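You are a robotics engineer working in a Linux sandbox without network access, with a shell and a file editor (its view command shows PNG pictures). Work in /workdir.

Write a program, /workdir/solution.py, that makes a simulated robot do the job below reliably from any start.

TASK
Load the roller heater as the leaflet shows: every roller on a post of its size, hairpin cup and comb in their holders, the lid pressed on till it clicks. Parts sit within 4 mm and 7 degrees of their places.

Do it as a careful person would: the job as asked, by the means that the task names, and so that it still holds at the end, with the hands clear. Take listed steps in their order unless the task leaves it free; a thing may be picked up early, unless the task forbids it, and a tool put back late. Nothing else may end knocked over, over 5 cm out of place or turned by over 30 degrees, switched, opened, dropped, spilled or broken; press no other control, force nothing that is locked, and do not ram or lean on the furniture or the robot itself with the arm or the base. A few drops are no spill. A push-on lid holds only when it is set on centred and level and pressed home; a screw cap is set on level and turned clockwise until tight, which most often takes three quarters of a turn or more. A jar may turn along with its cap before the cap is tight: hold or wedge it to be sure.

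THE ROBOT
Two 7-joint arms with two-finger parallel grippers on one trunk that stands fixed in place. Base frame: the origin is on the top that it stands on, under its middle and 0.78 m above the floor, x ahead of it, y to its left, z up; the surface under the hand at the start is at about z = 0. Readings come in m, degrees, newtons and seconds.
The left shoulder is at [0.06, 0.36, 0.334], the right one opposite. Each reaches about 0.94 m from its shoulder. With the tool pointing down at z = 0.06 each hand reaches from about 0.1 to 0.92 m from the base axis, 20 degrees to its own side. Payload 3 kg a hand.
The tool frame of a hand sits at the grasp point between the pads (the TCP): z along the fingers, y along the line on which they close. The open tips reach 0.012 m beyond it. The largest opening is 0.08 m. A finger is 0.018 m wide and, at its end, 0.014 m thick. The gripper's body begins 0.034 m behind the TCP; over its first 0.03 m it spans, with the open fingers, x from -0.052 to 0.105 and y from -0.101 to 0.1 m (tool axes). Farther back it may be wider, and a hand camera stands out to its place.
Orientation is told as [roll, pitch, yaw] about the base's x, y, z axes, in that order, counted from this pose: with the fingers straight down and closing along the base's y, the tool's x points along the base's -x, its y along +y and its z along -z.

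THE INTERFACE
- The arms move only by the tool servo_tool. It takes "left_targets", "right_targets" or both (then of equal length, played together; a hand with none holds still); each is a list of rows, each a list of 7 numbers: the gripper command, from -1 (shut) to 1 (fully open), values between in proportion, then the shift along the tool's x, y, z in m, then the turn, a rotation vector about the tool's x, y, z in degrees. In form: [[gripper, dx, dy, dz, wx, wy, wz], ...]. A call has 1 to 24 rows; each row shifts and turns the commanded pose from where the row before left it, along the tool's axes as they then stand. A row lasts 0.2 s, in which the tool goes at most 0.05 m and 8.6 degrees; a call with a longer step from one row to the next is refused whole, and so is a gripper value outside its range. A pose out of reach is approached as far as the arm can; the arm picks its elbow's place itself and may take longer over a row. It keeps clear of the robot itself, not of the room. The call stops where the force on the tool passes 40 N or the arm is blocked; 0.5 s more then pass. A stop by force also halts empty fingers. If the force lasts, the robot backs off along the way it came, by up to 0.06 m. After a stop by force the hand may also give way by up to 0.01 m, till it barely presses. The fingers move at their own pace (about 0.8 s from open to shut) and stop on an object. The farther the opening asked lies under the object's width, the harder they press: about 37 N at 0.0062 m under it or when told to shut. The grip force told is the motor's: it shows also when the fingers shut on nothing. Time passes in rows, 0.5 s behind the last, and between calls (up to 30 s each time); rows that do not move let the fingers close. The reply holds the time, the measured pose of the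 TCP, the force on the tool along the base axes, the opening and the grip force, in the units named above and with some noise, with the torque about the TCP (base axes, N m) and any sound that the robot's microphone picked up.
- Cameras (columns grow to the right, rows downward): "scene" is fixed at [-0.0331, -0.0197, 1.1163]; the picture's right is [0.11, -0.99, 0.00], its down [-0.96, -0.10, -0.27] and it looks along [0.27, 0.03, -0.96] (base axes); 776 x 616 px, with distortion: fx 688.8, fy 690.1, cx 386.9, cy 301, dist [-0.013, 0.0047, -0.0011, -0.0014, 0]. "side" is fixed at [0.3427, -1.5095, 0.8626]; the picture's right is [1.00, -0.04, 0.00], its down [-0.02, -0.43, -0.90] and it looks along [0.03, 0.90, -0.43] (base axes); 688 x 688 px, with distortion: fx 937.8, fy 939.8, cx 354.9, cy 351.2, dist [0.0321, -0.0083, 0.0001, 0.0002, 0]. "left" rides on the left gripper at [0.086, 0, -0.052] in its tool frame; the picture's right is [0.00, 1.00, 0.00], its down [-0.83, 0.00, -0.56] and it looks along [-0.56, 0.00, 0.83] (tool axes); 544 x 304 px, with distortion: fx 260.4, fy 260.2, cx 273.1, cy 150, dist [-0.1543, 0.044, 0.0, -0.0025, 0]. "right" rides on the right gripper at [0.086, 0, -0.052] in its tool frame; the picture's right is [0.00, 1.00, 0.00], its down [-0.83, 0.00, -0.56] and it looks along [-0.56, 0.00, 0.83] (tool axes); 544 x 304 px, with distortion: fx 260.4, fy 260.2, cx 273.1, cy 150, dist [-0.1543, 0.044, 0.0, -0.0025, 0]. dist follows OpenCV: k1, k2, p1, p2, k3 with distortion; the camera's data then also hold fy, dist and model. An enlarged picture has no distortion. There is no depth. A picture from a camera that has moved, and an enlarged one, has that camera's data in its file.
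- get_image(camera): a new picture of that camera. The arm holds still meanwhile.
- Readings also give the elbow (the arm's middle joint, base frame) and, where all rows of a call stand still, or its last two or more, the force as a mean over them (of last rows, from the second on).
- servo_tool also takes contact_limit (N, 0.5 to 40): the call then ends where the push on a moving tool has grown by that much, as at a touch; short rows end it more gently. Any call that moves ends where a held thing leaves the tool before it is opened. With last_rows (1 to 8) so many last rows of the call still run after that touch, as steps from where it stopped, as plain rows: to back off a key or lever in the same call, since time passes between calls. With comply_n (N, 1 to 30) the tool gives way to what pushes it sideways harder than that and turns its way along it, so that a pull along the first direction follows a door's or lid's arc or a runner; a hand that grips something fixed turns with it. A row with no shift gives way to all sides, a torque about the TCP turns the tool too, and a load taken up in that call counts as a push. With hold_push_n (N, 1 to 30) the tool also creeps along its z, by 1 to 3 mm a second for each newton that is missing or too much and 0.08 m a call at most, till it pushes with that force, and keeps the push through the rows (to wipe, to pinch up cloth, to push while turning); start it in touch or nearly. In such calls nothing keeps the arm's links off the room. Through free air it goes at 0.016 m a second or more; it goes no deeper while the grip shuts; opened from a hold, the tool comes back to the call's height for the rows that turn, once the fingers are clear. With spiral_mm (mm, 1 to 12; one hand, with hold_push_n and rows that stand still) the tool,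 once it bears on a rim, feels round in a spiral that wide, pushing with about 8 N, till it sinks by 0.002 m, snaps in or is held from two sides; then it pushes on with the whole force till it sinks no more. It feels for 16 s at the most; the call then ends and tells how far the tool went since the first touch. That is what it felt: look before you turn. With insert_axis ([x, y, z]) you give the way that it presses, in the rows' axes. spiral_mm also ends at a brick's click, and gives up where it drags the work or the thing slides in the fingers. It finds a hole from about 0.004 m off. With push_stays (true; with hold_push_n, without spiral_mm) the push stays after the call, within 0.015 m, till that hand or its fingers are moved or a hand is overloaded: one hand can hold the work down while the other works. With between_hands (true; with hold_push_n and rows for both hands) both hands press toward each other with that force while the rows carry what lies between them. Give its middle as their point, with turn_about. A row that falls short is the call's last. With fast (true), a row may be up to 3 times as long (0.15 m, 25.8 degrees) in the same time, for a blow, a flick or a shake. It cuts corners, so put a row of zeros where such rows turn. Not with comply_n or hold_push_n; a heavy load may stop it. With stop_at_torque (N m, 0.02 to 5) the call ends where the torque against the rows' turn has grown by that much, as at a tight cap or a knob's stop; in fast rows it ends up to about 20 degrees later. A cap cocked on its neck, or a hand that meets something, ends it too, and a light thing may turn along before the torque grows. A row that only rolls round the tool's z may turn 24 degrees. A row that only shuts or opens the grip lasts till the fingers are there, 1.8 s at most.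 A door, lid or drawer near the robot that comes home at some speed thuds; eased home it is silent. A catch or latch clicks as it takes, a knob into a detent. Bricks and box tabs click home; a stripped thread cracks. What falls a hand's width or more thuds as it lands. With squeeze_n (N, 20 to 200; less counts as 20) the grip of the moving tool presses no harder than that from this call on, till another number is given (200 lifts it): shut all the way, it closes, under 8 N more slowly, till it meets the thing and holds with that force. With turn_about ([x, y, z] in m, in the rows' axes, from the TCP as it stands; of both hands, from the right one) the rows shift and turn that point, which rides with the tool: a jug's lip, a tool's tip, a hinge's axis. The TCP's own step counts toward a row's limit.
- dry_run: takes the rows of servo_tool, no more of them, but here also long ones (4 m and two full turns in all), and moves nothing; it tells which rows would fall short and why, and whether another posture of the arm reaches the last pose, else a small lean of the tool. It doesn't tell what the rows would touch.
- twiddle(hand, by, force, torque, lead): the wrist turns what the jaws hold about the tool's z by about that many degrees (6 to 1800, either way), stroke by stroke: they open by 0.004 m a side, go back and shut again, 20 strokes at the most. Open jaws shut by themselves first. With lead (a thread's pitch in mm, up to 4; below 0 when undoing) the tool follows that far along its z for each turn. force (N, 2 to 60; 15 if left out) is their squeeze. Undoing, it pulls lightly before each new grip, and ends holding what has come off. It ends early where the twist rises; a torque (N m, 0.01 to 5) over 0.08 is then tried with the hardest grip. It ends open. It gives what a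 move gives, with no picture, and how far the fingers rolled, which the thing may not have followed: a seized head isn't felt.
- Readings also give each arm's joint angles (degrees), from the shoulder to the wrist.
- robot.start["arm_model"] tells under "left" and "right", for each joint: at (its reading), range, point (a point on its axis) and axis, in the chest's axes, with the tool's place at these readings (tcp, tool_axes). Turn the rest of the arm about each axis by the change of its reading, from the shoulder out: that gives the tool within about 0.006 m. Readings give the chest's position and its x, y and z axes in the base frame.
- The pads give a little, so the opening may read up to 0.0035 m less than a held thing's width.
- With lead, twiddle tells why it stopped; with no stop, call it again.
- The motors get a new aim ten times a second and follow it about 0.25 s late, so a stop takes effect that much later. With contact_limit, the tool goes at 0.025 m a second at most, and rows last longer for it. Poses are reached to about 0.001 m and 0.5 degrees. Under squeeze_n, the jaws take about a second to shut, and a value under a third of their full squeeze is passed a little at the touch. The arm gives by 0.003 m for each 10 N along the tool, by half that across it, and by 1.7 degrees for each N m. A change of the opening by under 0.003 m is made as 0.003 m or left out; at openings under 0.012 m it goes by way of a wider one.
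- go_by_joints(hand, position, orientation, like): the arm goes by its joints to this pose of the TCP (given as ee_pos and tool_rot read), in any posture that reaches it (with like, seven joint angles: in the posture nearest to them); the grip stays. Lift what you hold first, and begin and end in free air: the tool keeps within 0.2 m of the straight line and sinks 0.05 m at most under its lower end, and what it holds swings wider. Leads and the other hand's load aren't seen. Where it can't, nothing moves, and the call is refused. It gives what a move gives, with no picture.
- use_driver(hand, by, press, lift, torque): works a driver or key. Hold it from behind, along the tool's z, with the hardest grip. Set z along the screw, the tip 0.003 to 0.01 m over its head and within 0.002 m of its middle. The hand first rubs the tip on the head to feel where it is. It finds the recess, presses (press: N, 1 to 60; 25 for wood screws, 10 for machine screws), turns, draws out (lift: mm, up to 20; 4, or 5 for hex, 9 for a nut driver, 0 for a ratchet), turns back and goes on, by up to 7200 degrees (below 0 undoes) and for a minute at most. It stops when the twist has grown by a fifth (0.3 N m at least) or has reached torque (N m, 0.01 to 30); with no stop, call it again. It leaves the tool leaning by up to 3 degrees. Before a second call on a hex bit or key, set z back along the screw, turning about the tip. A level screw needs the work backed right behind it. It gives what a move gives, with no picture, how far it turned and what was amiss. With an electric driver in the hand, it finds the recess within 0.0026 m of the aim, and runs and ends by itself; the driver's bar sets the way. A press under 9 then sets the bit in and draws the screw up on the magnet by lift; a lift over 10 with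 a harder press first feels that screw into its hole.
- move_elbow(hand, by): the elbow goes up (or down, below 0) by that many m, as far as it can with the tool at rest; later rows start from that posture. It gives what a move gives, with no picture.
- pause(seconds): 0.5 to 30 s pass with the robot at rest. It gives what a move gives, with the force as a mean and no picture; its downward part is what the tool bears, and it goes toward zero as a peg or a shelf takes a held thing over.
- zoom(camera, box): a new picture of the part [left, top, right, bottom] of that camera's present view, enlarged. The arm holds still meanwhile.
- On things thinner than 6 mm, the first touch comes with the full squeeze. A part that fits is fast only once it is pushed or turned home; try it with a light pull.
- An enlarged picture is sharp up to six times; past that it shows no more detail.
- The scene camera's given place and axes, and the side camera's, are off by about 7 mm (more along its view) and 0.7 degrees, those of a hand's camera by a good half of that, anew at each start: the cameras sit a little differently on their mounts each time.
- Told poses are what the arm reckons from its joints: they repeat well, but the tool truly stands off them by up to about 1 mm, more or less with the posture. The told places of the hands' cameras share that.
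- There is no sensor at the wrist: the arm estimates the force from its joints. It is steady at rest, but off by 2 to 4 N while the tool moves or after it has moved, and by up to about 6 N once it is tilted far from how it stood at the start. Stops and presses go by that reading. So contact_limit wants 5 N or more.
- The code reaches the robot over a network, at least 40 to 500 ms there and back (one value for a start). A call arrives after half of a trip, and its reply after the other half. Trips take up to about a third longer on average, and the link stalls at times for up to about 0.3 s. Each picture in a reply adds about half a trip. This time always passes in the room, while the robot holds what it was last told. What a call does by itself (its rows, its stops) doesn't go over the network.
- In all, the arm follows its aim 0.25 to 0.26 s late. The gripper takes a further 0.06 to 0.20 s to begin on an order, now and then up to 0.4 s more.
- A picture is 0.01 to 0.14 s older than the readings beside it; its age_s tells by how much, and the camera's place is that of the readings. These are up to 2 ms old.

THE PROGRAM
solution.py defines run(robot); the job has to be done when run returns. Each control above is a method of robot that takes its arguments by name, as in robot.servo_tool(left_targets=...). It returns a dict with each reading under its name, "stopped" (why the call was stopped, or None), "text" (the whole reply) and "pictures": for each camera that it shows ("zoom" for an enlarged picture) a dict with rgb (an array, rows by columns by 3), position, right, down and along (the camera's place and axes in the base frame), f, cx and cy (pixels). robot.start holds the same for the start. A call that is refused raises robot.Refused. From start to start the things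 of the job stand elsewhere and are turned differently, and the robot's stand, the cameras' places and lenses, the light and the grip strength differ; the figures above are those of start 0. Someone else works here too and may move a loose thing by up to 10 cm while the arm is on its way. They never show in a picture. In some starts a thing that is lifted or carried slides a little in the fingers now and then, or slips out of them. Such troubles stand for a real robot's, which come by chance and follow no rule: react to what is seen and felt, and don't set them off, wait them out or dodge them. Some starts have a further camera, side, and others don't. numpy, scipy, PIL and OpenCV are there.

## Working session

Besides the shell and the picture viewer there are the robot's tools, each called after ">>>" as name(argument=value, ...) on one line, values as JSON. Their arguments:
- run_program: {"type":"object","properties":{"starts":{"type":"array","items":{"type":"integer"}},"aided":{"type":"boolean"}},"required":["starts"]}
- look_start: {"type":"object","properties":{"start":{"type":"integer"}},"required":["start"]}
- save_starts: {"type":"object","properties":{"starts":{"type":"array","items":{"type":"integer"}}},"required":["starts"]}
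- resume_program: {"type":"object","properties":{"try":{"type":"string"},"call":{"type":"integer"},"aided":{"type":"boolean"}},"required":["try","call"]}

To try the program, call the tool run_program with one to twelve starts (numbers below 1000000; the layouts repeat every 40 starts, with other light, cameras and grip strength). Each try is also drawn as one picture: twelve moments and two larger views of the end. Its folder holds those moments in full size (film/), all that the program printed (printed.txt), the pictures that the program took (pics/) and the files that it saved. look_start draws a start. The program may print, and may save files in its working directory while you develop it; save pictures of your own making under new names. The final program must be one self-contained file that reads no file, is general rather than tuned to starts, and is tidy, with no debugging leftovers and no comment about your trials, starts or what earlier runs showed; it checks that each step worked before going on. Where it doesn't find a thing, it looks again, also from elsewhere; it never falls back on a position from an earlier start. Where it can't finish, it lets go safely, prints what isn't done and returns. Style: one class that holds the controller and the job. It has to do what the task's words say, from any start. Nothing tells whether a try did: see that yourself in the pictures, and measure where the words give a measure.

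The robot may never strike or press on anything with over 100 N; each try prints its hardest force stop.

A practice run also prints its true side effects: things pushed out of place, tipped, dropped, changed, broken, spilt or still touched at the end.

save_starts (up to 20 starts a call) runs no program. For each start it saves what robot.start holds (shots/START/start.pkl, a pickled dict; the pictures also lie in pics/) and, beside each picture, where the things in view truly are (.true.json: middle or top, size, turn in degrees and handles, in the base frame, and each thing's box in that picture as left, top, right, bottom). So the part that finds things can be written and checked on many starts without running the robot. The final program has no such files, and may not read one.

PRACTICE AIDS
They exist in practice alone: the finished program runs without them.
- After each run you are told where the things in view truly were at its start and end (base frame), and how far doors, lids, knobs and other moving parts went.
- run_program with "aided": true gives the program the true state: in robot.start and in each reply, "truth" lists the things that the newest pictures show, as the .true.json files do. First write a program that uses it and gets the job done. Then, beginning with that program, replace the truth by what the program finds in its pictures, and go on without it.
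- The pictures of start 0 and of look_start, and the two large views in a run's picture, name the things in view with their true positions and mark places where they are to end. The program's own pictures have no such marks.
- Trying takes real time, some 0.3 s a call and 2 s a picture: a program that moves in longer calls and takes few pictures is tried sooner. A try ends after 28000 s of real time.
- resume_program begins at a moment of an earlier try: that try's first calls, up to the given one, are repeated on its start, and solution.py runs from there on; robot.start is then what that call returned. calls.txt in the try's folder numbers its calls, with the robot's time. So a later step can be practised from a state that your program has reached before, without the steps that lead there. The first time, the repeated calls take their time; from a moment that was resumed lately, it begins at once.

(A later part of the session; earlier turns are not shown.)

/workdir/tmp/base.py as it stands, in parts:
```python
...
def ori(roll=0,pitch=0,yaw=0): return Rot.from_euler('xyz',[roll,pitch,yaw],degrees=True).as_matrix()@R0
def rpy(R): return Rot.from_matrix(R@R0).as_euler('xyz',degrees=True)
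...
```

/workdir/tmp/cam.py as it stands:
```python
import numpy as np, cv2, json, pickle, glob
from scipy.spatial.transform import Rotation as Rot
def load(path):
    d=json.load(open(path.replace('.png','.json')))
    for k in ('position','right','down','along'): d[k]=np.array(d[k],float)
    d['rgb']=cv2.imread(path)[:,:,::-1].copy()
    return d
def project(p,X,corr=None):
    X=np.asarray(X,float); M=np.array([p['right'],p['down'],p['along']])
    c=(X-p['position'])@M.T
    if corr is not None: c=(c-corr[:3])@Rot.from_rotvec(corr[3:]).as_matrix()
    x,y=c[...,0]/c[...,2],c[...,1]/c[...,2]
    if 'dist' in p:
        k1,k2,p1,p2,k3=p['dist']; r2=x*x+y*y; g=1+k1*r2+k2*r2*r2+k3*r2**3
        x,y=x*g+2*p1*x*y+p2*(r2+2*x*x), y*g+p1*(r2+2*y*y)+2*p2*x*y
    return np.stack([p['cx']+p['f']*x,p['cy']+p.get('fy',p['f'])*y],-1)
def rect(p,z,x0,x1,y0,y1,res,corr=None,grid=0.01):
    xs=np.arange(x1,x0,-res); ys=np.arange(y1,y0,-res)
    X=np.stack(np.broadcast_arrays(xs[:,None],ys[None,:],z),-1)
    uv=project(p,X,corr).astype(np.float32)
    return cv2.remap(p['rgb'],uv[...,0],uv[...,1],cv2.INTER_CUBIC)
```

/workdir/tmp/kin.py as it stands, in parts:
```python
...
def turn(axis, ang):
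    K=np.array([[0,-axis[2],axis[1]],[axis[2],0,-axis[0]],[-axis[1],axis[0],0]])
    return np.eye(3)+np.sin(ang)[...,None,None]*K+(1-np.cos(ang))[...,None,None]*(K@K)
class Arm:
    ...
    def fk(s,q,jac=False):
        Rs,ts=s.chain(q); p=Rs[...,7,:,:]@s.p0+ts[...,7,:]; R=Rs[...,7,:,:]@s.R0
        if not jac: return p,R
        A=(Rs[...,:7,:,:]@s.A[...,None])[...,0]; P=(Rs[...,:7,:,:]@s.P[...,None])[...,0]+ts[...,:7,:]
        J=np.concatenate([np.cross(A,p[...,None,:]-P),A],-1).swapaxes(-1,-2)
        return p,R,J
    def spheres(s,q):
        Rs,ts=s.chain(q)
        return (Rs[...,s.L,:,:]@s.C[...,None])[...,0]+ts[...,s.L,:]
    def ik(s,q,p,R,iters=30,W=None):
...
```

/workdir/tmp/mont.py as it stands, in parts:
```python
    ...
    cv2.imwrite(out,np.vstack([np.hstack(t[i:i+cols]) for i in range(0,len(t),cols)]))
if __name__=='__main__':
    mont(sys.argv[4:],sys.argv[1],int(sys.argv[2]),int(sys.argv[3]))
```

View /workdir/tmp/m0.png

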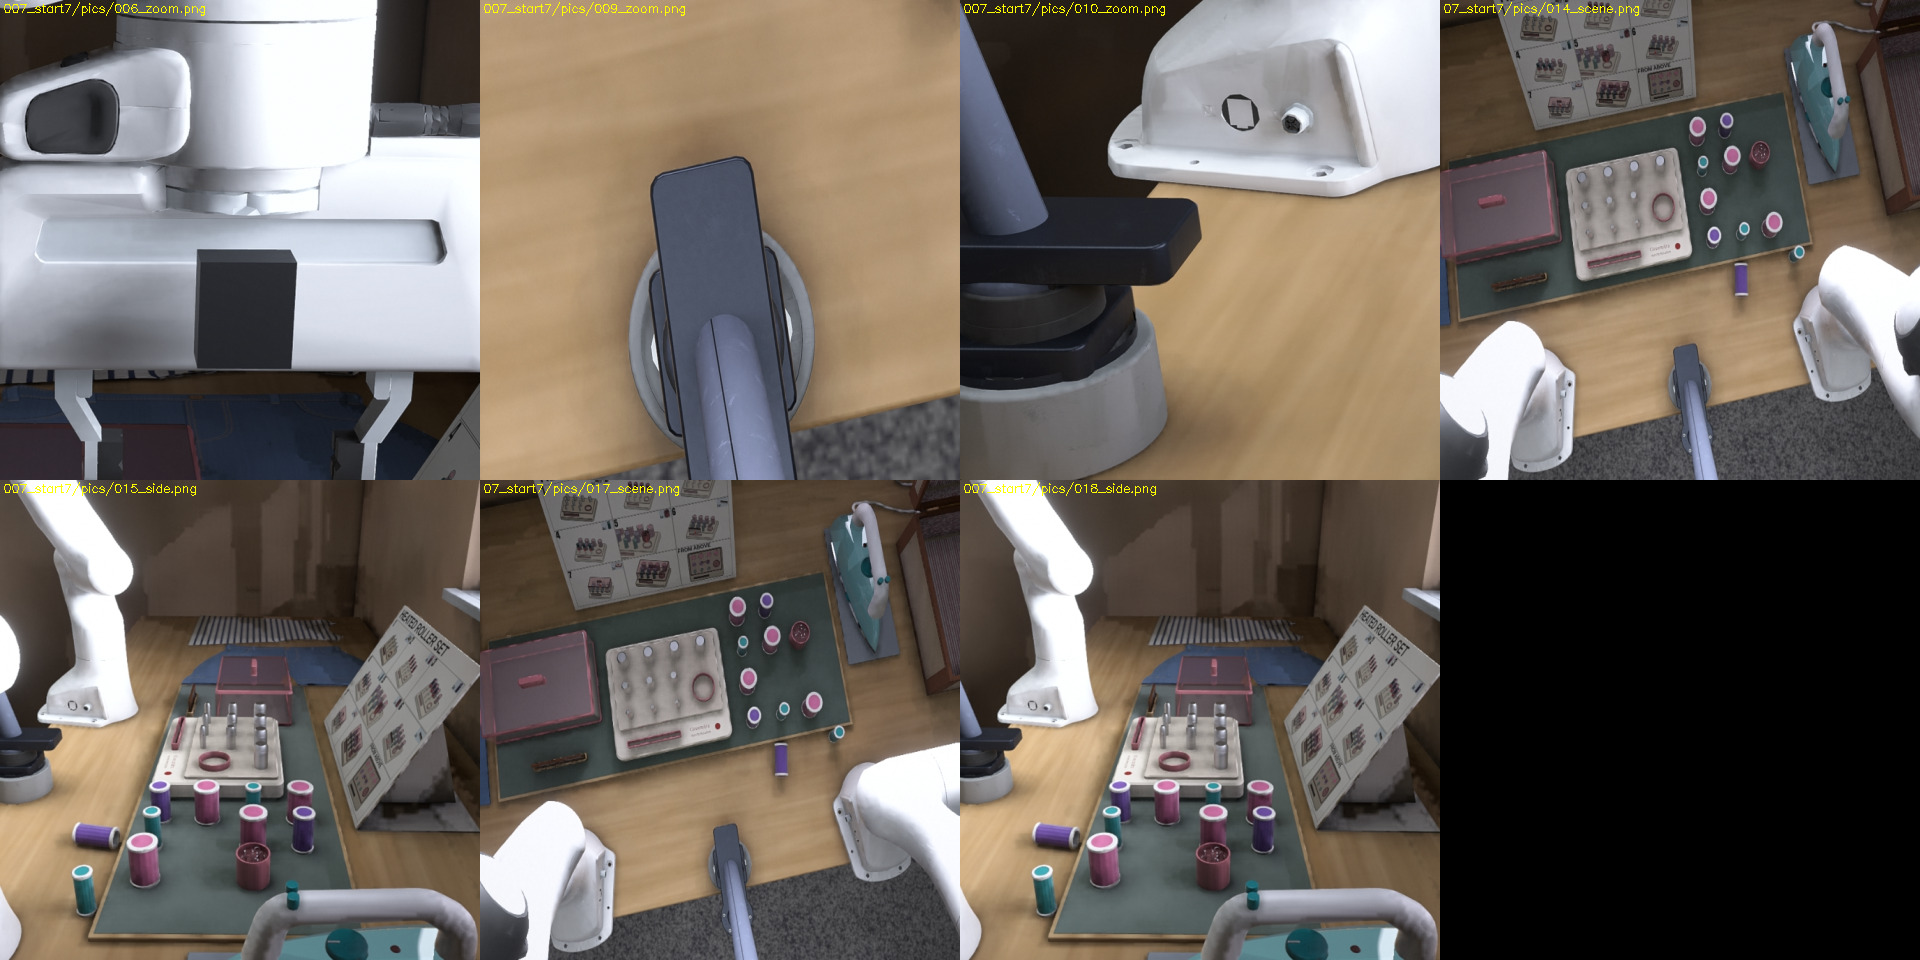

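```bash
cd /workdir; cat > tmp/k2.py <<'E'
import sys,re; sys.path.insert(0,'tmp')
from cam import *; from kin import *; from base import ori,rpy
np.set_printoptions(precision=3,suppress=True,linewidth=170)
from scipy.spatial.transform import Slerp
st=pickle.load(open('shots/7/start.pkl','rb')); A={h:Arm(st,h) for h in ('left','right')}
HAND=np.array([[0,y,-.055,.022] for y in np.linspace(-.08,.08,7)]+[[0,y,-.08,.029] for y in np.linspace(-.07,.07,6)]+[[.086,0,-.052,.018],[.055,0,-.075,.01],[-.036,0,-.068,.02],[-.036,0,-.085,.02],[0,-.062,-.122,.026],[0,.07,-.112,.015],[0,.047,0,.012],[0,-.047,0,.012]])
def back(p,u,v):
    d=p['along']+p['right']*(u-p['cx'])/p['f']+p['down']*(v-p['cy'])/p['f']; return p['position'],d/np.linalg.norm(d)
def tri(*rays):
    M=sum(np.eye(3)-np.outer(d,d) for o,d in rays); return np.linalg.solve(M,sum((np.eye(3)-np.outer(d,d))@o for o,d in rays))
a=load('runs/007_start7/pics/009_zoom.png'); b=load('runs/007_start7/pics/010_zoom.png')
print('plate corners',tri(back(a,(750-480)*776/480,158*616/480),back(b,(1170-960)*688/480,245*688/480)),tri(back(a,(652-480)*776/480,175*616/480),back(b,(1198-960)*688/480,200*688/480)))
o,d=back(b,(1165-960)*688/480,285*688/480); print('plate bottom',o+d*(-.025-o[1])/d[1])
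z=load('runs/007_start7/pics/006_zoom.png'); p=np.array([0.4541,-0.2164,0.2992]); R=ori(yaw=-90.2)
for n,(u,v),x in (('box tl',(197,263),-.052),('box br',(293,367),-.052),('body bottom',(100,370),-.02),('pilot tip',(0,120),-.02),('pilot bottom',(60,160),-.03),('pilot top',(150,48),-.02),('finger root out',(55,372),-.01),('finger root in',(92,372),-.01),('knee out',(58,400),-.01),('knee2 out',(84,440),-.01)):
    o,d=back(z,u*688/480,v*688/480); o=R.T@(o-p); d=R.T@d; print(n,o+d*(x-o[0])/d[0])
for h,last,pts,text in pickle.load(open('runs/007_start7/probes.pkl','rb')):
    if 'row 1' in text: continue
    short=float(re.search(r'short by ([\d.]+)',text).group(1))
    a=A[h]; q=np.radians(last[h+'_joint angles']); Co=A['right'].spheres(np.radians(last['right_joint angles']))
    pts=[(np.array(p),R) for p,R in pts]; d=pts[2][0]-pts[1][0]; pts[2]=(pts[2][0]-d/np.linalg.norm(d)*short,pts[2][1])
    for p,R in pts:
        p0,R0=a.fk(q); sl=Slerp([0,1],Rot.from_matrix([R0,R]))
        for t in np.linspace(0,1,20): q,_=a.ik(q,p0+t*(p-p0),sl(t).as_matrix(),3)
    C=np.vstack([a.spheres(q),HAND[:,:3]@R.T+p]); r=np.r_[a.r,HAND[:,3]]
    D=np.linalg.norm(C[:,None]-Co[None],axis=-1)-r[:,None]-A['right'].r; i,j=np.unravel_index(D.argmin(),D.shape)
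    print(p,rpy(R)[2].round(),'other' if 'other arm' in text else 'body','clr %.3f'%D.min(),'link',a.L[i] if i<len(a.L) else ('hand',i-len(a.L)),C[i],'vs',A['right'].L[j],Co[j],np.degrees(q).round())
E
python3 tmp/k2.py
```

```text
plate corners [ 0.078 -0.022  0.109] [0.077 0.028 0.109]
plate bottom [ 0.071 -0.025  0.091]
box tl [-0.052 -0.019 -0.082]
box br [-0.052  0.015 -0.047]
body bottom [-0.02  -0.05  -0.037]
pilot tip [-0.02  -0.085 -0.123]
pilot bottom [-0.03  -0.064 -0.112]
pilot top [-0.02  -0.035 -0.147]
finger root out [-0.01  -0.067 -0.034]
finger root in [-0.01  -0.053 -0.034]
knee out [-0.01  -0.066 -0.023]
knee2 out [-0.01  -0.056 -0.008]
[ 0.27 -0.36  0.02] 0.0 other clr -0.026 link 5 [ 0.101 -0.26   0.28 ] vs 1 [ 0.06  -0.29   0.334] [-78. -73. 134.  66.  53.  61.  53.]
[ 0.177 -0.243  0.02 ] 0.0 body clr 0.008 link 5 [ 0.058 -0.242  0.227] vs 1 [ 0.06  -0.29   0.334] [-53. -59. 130. 106.  62.  48.  43.]
[ 0.12  -0.165  0.02 ] 0.0 body clr 0.032 link ('hand', np.int64(0)) [ 0.12  -0.245  0.075] vs 0 [ 0.05 -0.36  0.04] [-35. -58. 122. 123.  74.  49.  38.]
[0.155 0.    0.02 ] 0.0 body clr 0.162 link 5 [ 0.043 -0.041  0.227] vs 1 [ 0.06  -0.29   0.334] [-46. -31. 136. 151.  74.  21.  22.]
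[0.149 0.    0.02 ] 90.0 body clr 0.155 link 5 [ 0.04  -0.048  0.227] vs 1 [ 0.06  -0.29   0.334] [-21. -53. 116. 150.  90.  45. 108.]
[ 0.264 -0.36   0.02 ] -90.0 other clr -0.025 link 5 [ 0.106 -0.251  0.288] vs 1 [ 0.06  -0.29   0.334] [-83. -68. 145.  68.  40.  56. -33.]
[ 0.187 -0.233  0.02 ] -90.0 other clr 0.016 link 5 [ 0.032 -0.187  0.29 ] vs 1 [ 0.06  -0.29   0.334] [-65. -49. 143. 109.  47.  39. -42.]
[ 0.12  -0.213  0.02 ] -90.0 body clr 0.034 link 6 [ 0.12  -0.213  0.06 ] vs 0 [ 0.05 -0.36  0.04] [-53. -48. 139. 115.  53.  38. -40.]
[0.134 0.    0.02 ] -90.0 body clr 0.233 link ('hand', np.int64(15)) [ 0.134 -0.036  0.088] vs 0 [ 0.05 -0.36  0.04] [ 35.  24.  29. 153. -64.  13.  35.]
[ 0.27 -0.36  0.06] 0.0 body clr -0.047 link 5 [ 0.099 -0.259  0.316] vs 1 [ 0.06  -0.29   0.334] [-76. -69. 132.  69.  51.  63.  53.]
[ 0.177 -0.243  0.06 ] 0.0 body clr -0.026 link 5 [ 0.058 -0.239  0.267] vs 1 [ 0.06  -0.29   0.334] [-51. -55. 126. 108.  59.  51.  44.]
[ 0.12  -0.165  0.06 ] 0.0 body clr 0.039 link 5 [ 0.001 -0.17   0.267] vs 1 [ 0.06  -0.29   0.334] [-31. -55. 117. 125.  70.  51.  40.]
[0.121 0.    0.06 ] 0.0 body clr 0.181 link 5 [ 0.003 -0.012  0.267] vs 1 [ 0.06  -0.29   0.334] [-28. -24. 122. 156.  62.  23.  36.]
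[0.16 0.   0.06] 90.0 body clr 0.145 link 5 [ 0.049 -0.044  0.267] vs 1 [ 0.06  -0.29   0.334] [-16. -52. 107. 152.  84.  50. 111.]
[ 0.264 -0.36   0.06 ] -90.0 other clr -0.044 link 5 [ 0.108 -0.275  0.309] vs 1 [ 0.06  -0.29   0.334] [-82. -63. 144.  71.  38.  58. -33.]
[ 0.179 -0.241  0.06 ] -90.0 other clr -0.015 link 5 [ 0.061 -0.222  0.267] vs 1 [ 0.06  -0.29   0.334] [-62. -45. 139. 110.  44.  42. -39.]
[ 0.12  -0.204  0.06 ] -90.0 other clr 0.028 link 5 [ 0.003 -0.185  0.267] vs 1 [ 0.06  -0.29   0.334] [-49. -42. 134. 119.  49.  40. -38.]
[0.121 0.    0.06 ] -90.0 body clr 0.218 link 6 [0.121 0.    0.205] vs 1 [ 0.06  -0.29   0.334] [ 25.  16.  44. 158. -46.  15.  23.]
[ 0.228 -0.36   0.2  ] 0.0 other clr -0.020 link 5 [ 0.113 -0.331  0.407] vs 1 [ 0.06  -0.325  0.334] [-69. -57. 125.  73.  46.  72.  56.]
[ 0.167 -0.253  0.2  ] 0.0 other clr -0.018 link 5 [ 0.05  -0.235  0.407] vs 1 [ 0.06  -0.29   0.334] [-42. -45. 112. 107.  48.  62.  51.]
[ 0.12  -0.186  0.2  ] 0.0 other clr -0.012 link ('hand', np.int64(17)) [ 0.12  -0.248  0.322] vs 1 [ 0.06  -0.29   0.334] [-22. -47.  99. 122.  55.  63.  48.]
[0.09 0.   0.2 ] 0.0 body clr 0.140 link ('hand', np.int64(7)) [ 0.09 -0.07  0.28] vs 1 [ 0.06  -0.29   0.334] [ 20. -49.  71. 157.  56.  60.  45.]
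[0.174 0.    0.2  ] 90.0 body clr 0.157 link 5 [ 0.06  -0.033  0.407] vs 1 [ 0.06  -0.29   0.334] [ -2. -62.  77. 153.  65.  71. 116.]
[ 0.239 -0.36   0.2  ] -90.0 other clr -0.012 link 5 [ 0.126 -0.323  0.407] vs 1 [ 0.06  -0.325  0.334] [-77. -51. 139.  73.  33.  68. -29.]
[ 0.191 -0.229  0.2  ] -90.0 other clr 0.007 link ('hand', np.int64(17)) [ 0.129 -0.229  0.322] vs 1 [ 0.06  -0.29   0.334] [-52. -30. 125. 113.  31.  53. -33.]
[ 0.12  -0.189  0.2  ] -90.0 other clr 0.013 link 6 [ 0.12  -0.189  0.345] vs 1 [ 0.06  -0.29   0.334] [-31. -27. 112. 124.  33.  50. -29.]
[0.088 0.    0.2  ] -90.0 body clr 0.180 link ('hand', np.int64(16)) [ 0.088 -0.036  0.285] vs 1 [ 0.06  -0.29   0.334] [ 30. -36.  62. 159.  43.  49. -36.]
```

```bash
cd /workdir; cat >> tmp/kin.py <<'E'

def dot(a,b): return (a*b).sum(-1)
def mv(R,v): return (R@v[...,None])[...,0]
def swing(axis,a,b):
    a=a-axis*dot(a,axis)[...,None]; b=b-axis*dot(b,axis)[...,None]
    return np.arctan2(dot(axis,np.cross(a,b)),dot(a,b))
def two_turns(w1,w2,a,b,sign):
    k=w1@w2; al=(k*dot(w2,a)-dot(w1,b))/(k*k-1); be=(k*dot(w1,b)-dot(w2,a))/(k*k-1); n=np.cross(w1,w2)
    g2=(dot(a,a)-al**2-be**2-2*al*be*k)/(n@n)
    c=al[...,None]*w1+be[...,None]*w2+(sign*np.sqrt(np.where(g2>=0,g2,np.nan)))[...,None]*n
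    return swing(w1,c,b),swing(w2,a,c)
def postures(s,p,R,n=42):
    """p (N,3), R (N,3,3) -> index, q"""
    q7=np.linspace(s.lim[6,0]+.15,s.lim[6,1]-.15,n)
    S,E,W,V=s.P[0],s.P[3],s.P[4],s.P[6]
    Rg=(R@s.R0.T)[:,None]; R7=turn(s.A[6],s.q0[6]-q7)
    Rw=Rg@R7; Wt=mv(Rg,mv(R7,W-V)+V-s.p0)+p[:,None]
    u,v=W-E,S-E
    c=(u@u+v@v-dot(Wt-S,Wt-S))/(2*np.linalg.norm(u)*np.linalg.norm(v))
    a0=swing(s.A[3],u,v); d4=a0-np.sign(a0)*np.arccos(np.where(np.abs(c)<=1,c,np.nan))
    R4=turn(s.A[3],d4); a=mv(Rw.swapaxes(-1,-2),S-Wt); b=mv(R4.swapaxes(-1,-2),v)-u
    out=[]
    for s1 in (1,-1):
        d5,d6=two_turns(s.A[4],s.A[5],a,b,s1)
        R123=Rw@(R4@turn(s.A[4],d5)@turn(s.A[5],d6)).swapaxes(-1,-2)
        for s2 in (1,-1):
            d1,d2=two_turns(s.A[0],s.A[1],s.A[2]+0*a,R123@s.A[2],s2)
            rest=(turn(s.A[0],d1)@turn(s.A[1],d2)).swapaxes(-1,-2)@R123
            d3=swing(s.A[2],s.A[1],rest@s.A[1])
            out.append(np.stack([d1,d2,d3,d4,d5,d6,q7-s.q0[6]+0*d1],-1)+s.q0)
    q=np.stack(out,2); mid=s.lim.mean(1); q=(q-mid+np.pi)%(2*np.pi)-np.pi+mid
    ok=((q>s.lim[:,0]+.04)&(q<s.lim[:,1]-.04)).all(-1)
    return np.nonzero(ok)[0],q[ok]
Arm.postures=postures
E
cat > tmp/k3.py <<'E'
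import sys,re,time; sys.path.insert(0,'tmp')
from cam import *; from kin import *; from base import ori,rpy
np.set_printoptions(precision=3,suppress=True,linewidth=170); np.seterr(all='ignore')
from scipy.spatial.distance import cdist
st=pickle.load(open('shots/7/start.pkl','rb')); A={h:Arm(st,h) for h in ('left','right')}
HAND=np.array([[0,y,-.057,.022] for y in np.linspace(-.08,.08,7)]+[[0,y,-.08,.029] for y in np.linspace(-.07,.07,6)]+[[.086,0,-.052,.018],[.055,0,-.075,.01],[-.036,0,-.064,.024],[0,-.062,-.122,.026],[0,.07,-.112,.015],[0,.03,0,.012],[0,-.03,0,.012]])
def body(a,q):
    p,R=a.fk(q); return np.concatenate([a.spheres(q),HAND[:,:3]@R.swapaxes(-1,-2)+p[...,None,:]],-2),np.r_[a.r,HAND[:,3]],np.r_[a.L,[7]*len(HAND)]
PARK=[np.radians([q1,-35,0,100,0,100,0]) for q1 in (-60,-35,-10,15,40)]
POLE=np.array([[0,0,.03,.055],[.055,0,.1,.03],[0,0,.1,.035]]+[[-.3*(z-.1),0,z,.03] for z in np.arange(.14,.7,.04)])
def clr(h,q):
    a=A[h]; o=A['left' if h=='right' else 'right']; C,r,L=body(a,q); m=L>=3
    def d(sel,Co,ro): return (cdist(C[:,sel].reshape(-1,3),Co).reshape(len(q),sel.sum(),-1)-r[sel,None]-ro).min((1,2))
    own=np.minimum(d(L>=6,C[0,L==0],r[L==0])-.01,d(m,POLE[:,:3],POLE[:,3]))
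    far,near=L>=5,(L==1)|(L==2)
    far&=np.linalg.norm(body(a,a.q0)[0]-a.P[3],axis=1)>.3
    own=np.minimum(own,(np.linalg.norm(C[:,far,None]-C[:,None,near],axis=-1)-r[far,None]-r[near]).min((1,2)))
    own=np.minimum(own,d(far,C[0,L==0],r[L==0]))
    oth=[]
    for pk in PARK:
        Co,ro,Lo=body(o,pk); oth.append(d(m,Co,ro+.01*(Lo==0)))
    oth=np.array(oth)
    return np.minimum(own,oth.max(0)),oth.argmax(0)
def best(h,P,Rs):
    i,q=A[h].postures(P,Rs)
    if not len(i): return None
    keep=(np.abs(q[:,1])<1.45); i,q=i[keep],q[keep]
    if not len(i): return None
    c,k=clr(h,q); j=c.argmax(); return c[j],i[j],k[j],q[j]
if __name__=='__main__':
    p,R=A['left'].fk(A['left'].q0+.2); i,q=A['left'].postures(p[None],R[None]); print(len(q),np.abs(A['left'].fk(q)[0]-p).max(),np.abs(A['left'].fk(q)[1]-R).max())
    seen=set()
    for s in range(40):
        for t in json.load(open(f'shots/{s}/pics/000_scene.true.json'))['things']:
            c=np.array(t['centre'])
            if 'hair roller' not in t['name'] or np.hypot(c[0]-.06,c[1]+.36)>.245 or tuple(c) in seen: continue
            seen.add(tuple(c)); line=f"{s} {t['name'][0]} {c[:2]} d={np.hypot(c[0]-.06,c[1]+.36):.3f} {'LY%d'%t['yaw'] if t['tilt']>45 else ''}"
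            for h in ('right','left'):
                line+=' '+h[0].upper()+':'
                for th in (0,15,30,45):
                    if t['tilt']>45:
                        yaws=[t['yaw']+90,t['yaw']-90]; P=c+[0,0,.003]
                    else: yaws=range(0,360,20); P=c+[0,0,.017]
                    Rs=np.array([ori(0,sg*th,y) for y in yaws for sg in (1,-1)])
                    b=best(h,np.tile(P,(len(Rs),1)),Rs)
                    line+=' %4s'%('-' if b is None else '%d'%(1000*b[0]))
            print(line)
E
time python3 tmp/k3.py
```

```text
22 9.12544754123612e-05 8.673617379884035e-16
0 l [ 0.265 -0.239] d=0.238  R:  112  122  131  137 L:  112  122  131  137
0 m [ 0.173 -0.178] d=0.214 LY92 R:   48   60   70   79 L:   48   60   70   79
0 m [ 0.222 -0.328] d=0.165  R:   42   53   61   66 L:   42   53   61   66
0 s [ 0.174 -0.24 ] d=0.166 LY-88 R:   19   33   45   49 L:   19   33   45   49
1 l [ 0.191 -0.385] d=0.133  R:   10   20   24   34 L:  -10   19   28   24
1 l [ 0.167 -0.256] d=0.149 LY-86 R:   14   26   33   34 L:   14   26   33   34
1 s [ 0.26  -0.277] d=0.217  R:   90  102  111  118 L:   90  102  111  118
2 l [ 0.26  -0.249] d=0.229  R:  102  114  122  128 L:  102  113  122  128
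2 s [ 0.197 -0.198] d=0.212  R:   82   93  102  109 L:   82   93  102  109
3 l [ 0.257 -0.244] d=0.229  R:  103  113  122  127 L:  103  113  122  127
3 m [ 0.229 -0.335] d=0.171  R:   47   58   67   72 L:   47   58   67   72
3 s [ 0.176 -0.253] d=0.158 LY-88 R:   18   32   41   43 L:   18   32   41   43
4 l [ 0.199 -0.291] d=0.155  R:   31   43   50   57 L:   31   43   51   57
4 s [ 0.198 -0.219] d=0.197  R:   71   81   90   97 L:   71   81   90   97
4 s [ 0.252 -0.381] d=0.193  R:   68   80   88   95 L:   27   66   88   85
5 l [ 0.164 -0.212] d=0.181 LY96 R:   28   41   52   60 L:   28   41   52   60
6 l [ 0.26  -0.299] d=0.209  R:   82   95  103  111 L:   82   95  104  111
6 m [ 0.171 -0.158] d=0.230 LY-98 R:   51   59   67   74 L:   51   59   67   74
7 m [ 0.172 -0.159] d=0.230 LY80 R:   50   57   64   71 L:   50   57   64   71
7 s [ 0.195 -0.298] d=0.149  R:   23   34   35   49 L:   23   34   42   49
8 l [ 0.268 -0.24 ] d=0.240  R:  113  125  133  139 L:  113  124  133  139
8 m [ 0.256 -0.337] d=0.197  R:   72   84   93   99 L:   68   84   92   99
8 s [ 0.187 -0.243] d=0.173 LY90 R:   28   42   54   57 L:   28   42   54   57
9 l [ 0.26  -0.397] d=0.203  R:   79   90   98  103 L:   18   52   93   93
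9 m [ 0.163 -0.196] d=0.194 LY-79 R:   41   54   66   73 L:   41   54   65   73
9 s [ 0.26  -0.227] d=0.240  R:  112  124  133  139 L:  112  124  133  139
9 s [ 0.163 -0.271] d=0.136 LY84 R:   -7    6   18   20 L:   -7    6   18   20
10 l [ 0.168 -0.19 ] d=0.201 LY100 R:   48   61   72   80 L:   48   61   72   80
10 m [ 0.168 -0.268] d=0.142 LY79 R:   -7    5   17   23 L:   -7    5   17   23
11 m [ 0.173 -0.157] d=0.232 LY-80 R:   71   83   94  103 L:   71   83   94  103
12 l [ 0.298 -0.347] d=0.238  R:  111  124  133  140 L:   84  118  133  134
12 m [ 0.178 -0.246] d=0.164 LY93 R:   24   37   47   48 L:   24   37   47   48
12 m [ 0.168 -0.161] d=0.226 LY93 R:   57   68   78   86 L:   57   68   78   86
13 l [ 0.253 -0.24 ] d=0.227  R:  101  112  120  126 L:  101  112  120  126
13 m [ 0.168 -0.266] d=0.143 LY85 R:    0   13   25   26 L:    0   13   25   26
13 s [ 0.273 -0.335] d=0.214  R:   89  101  109  116 L:   77  100  109  116
14 l [ 0.219 -0.284] d=0.176  R:   51   63   71   78 L:   51   63   71   78
14 m [ 0.203 -0.377] d=0.144  R:   21   32   27   47 L:    2   32   41   47
14 m [ 0.28  -0.375] d=0.221  R:   94  107  114  122 L:   50   93  113  113
14 s [ 0.223 -0.212] d=0.220  R:   91  104  113  119 L:   91  104  112  119
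15 l [ 0.265 -0.34 ] d=0.206  R:   80   93  101  108 L:   67   92  101  108
15 s [ 0.197 -0.219] d=0.197  R:   66   79   87   94 L:   66   79   87   94
16 m [ 0.169 -0.182] d=0.209 LY-87 R:   44   56   66   75 L:   44   56   66   75
16 s [ 0.248 -0.333] d=0.190  R:   65   77   85   91 L:   65   77   85   91
17 m [ 0.153 -0.166] d=0.215  R:   80   80   74   81 L:   80   75   74   81
17 s [ 0.294 -0.339] d=0.235  R:  108  121  129  136 L:   86  119  129  132
18 l [ 0.289 -0.347] d=0.229  R:  103  115  124  131 L:   78  110  124  126
18 s [ 0.179 -0.258] d=0.157 LY-92 R:   15   28   40   41 L:   15   28   40   41
19 l [ 0.246 -0.345] d=0.187  R:   61   74   82   89 L:   55   74   82   89
19 m [ 0.17  -0.236] d=0.166 LY80 R:    3   15   25   35 L:    3   15   25   34
20 m [ 0.242 -0.343] d=0.183  R:   57   70   78   85 L:   54   70   78   85
21 l [ 0.267 -0.334] d=0.209  R:   83   95  103  110 L:   73   95  103  110
21 m [ 0.283 -0.298] d=0.231  R:  105  117  126  133 L:  105  117  126  133
21 s [ 0.192 -0.392] d=0.136  R:   14   24   25   38 L:  -15   20   33   25
21 s [ 0.146 -0.193] d=0.188  R:   55   68   75   75 L:   55   68   75   75
22 l [ 0.111 -0.222] d=0.147 LY85 R:  -28  -19  -12   -5 L:  -28  -19  -12   -5
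22 m [ 0.282 -0.299] d=0.230  R:  104  116  124  131 L:  103  116  124  131
23 l [ 0.211 -0.34 ] d=0.152  R:   30   40   49   55 L:   30   40   49   55
23 m [ 0.209 -0.196] d=0.222  R:   93  105  113  120 L:   93  105  113  120
23 m [ 0.283 -0.339] d=0.224  R:   98  110  119  126 L:   82  109  119  126
23 s [ 0.21  -0.268] d=0.176  R:   52   62   70   75 L:   52   62   70   75
23 s [ 0.282 -0.267] d=0.241  R:  112  126  134  141 L:  112  126  134  141
24 l [ 0.26  -0.349] d=0.200  R:   74   87   93  102 L:   58   85   95  102
24 s [ 0.196 -0.367] d=0.136  R:   10   23   23   38 L:    8   23   31   38
24 s [ 0.178 -0.277] d=0.144 LY-96 R:    6   20   28   31 L:    6   20   28   31
25 l [ 0.188 -0.308] d=0.138  R:   12   25   24   40 L:   12   25   33   40
26 m [ 0.166 -0.229] d=0.169 LY-91 R:   13   26   37   47 L:   13   26   37   47
26 s [ 0.197 -0.4  ] d=0.143  R:   17   29   30   44 L:  -22    9   31   30
26 s [ 0.196 -0.347] d=0.137  R:   13   23   29   38 L:   13   23   31   38
27 s [ 0.175 -0.284] d=0.138 LY-96 R:    4   15   22   25 L:    4   15   22   25
30 l [ 0.164 -0.186] d=0.203 LY84 R:   30   39   48   56 L:   30   39   48   55
30 m [ 0.167 -0.259] d=0.147 LY-101 R:   -6    5   16   26 L:   -6    5   16   26
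31 l [ 0.267 -0.242] d=0.238  R:  111  123  131  137 L:  111  123  131  137
31 m [ 0.186 -0.286] d=0.146 LY-87 R:   11   25   33   38 L:   11   25   33   38
33 m [ 0.229 -0.344] d=0.170  R:   44   57   66   72 L:   44   57   66   72
33 m [ 0.163 -0.261] d=0.143 LY83 R:   -5    7   18   24 L:   -5    7   18   24
33 s [ 0.296 -0.346] d=0.236  R:  109  122  131  138 L:   83  117  131  133
34 l [ 0.164 -0.192] d=0.198 LY90 R:   32   43   53   62 L:   32   43   53   62
34 m [ 0.182 -0.267] d=0.153 LY90 R:   20   31   38   40 L:   20   30   38   40
35 m [ 0.168 -0.182] d=0.208 LY102 R:   54   67   78   87 L:   54   67   78   87
35 s [ 0.264 -0.435] d=0.217  R:   90  103  112  119 L:    -   35   70   85
35 s [ 0.197 -0.347] d=0.138  R:   14   24   25   39 L:   14   24   32   39
36 l [ 0.235 -0.335] d=0.177  R:   52   64   72   78 L:   52   64   72   78
36 s [ 0.271 -0.419] d=0.219  R:   93  105  114  120 L:    -   52   86   93
37 l [ 0.157 -0.148] d=0.233 LY-87 R:   60   70   78   86 L:   60   69   78   86
37 s [ 0.293 -0.343] d=0.234  R:  107  120  128  135 L:   83  116  128  130
38 m [ 0.17  -0.226] d=0.173 LY-85 R:   25   38   50   55 L:   25   38   50   55
real	0m44.266s
user	0m42.398s
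sys	0m0.971s
```

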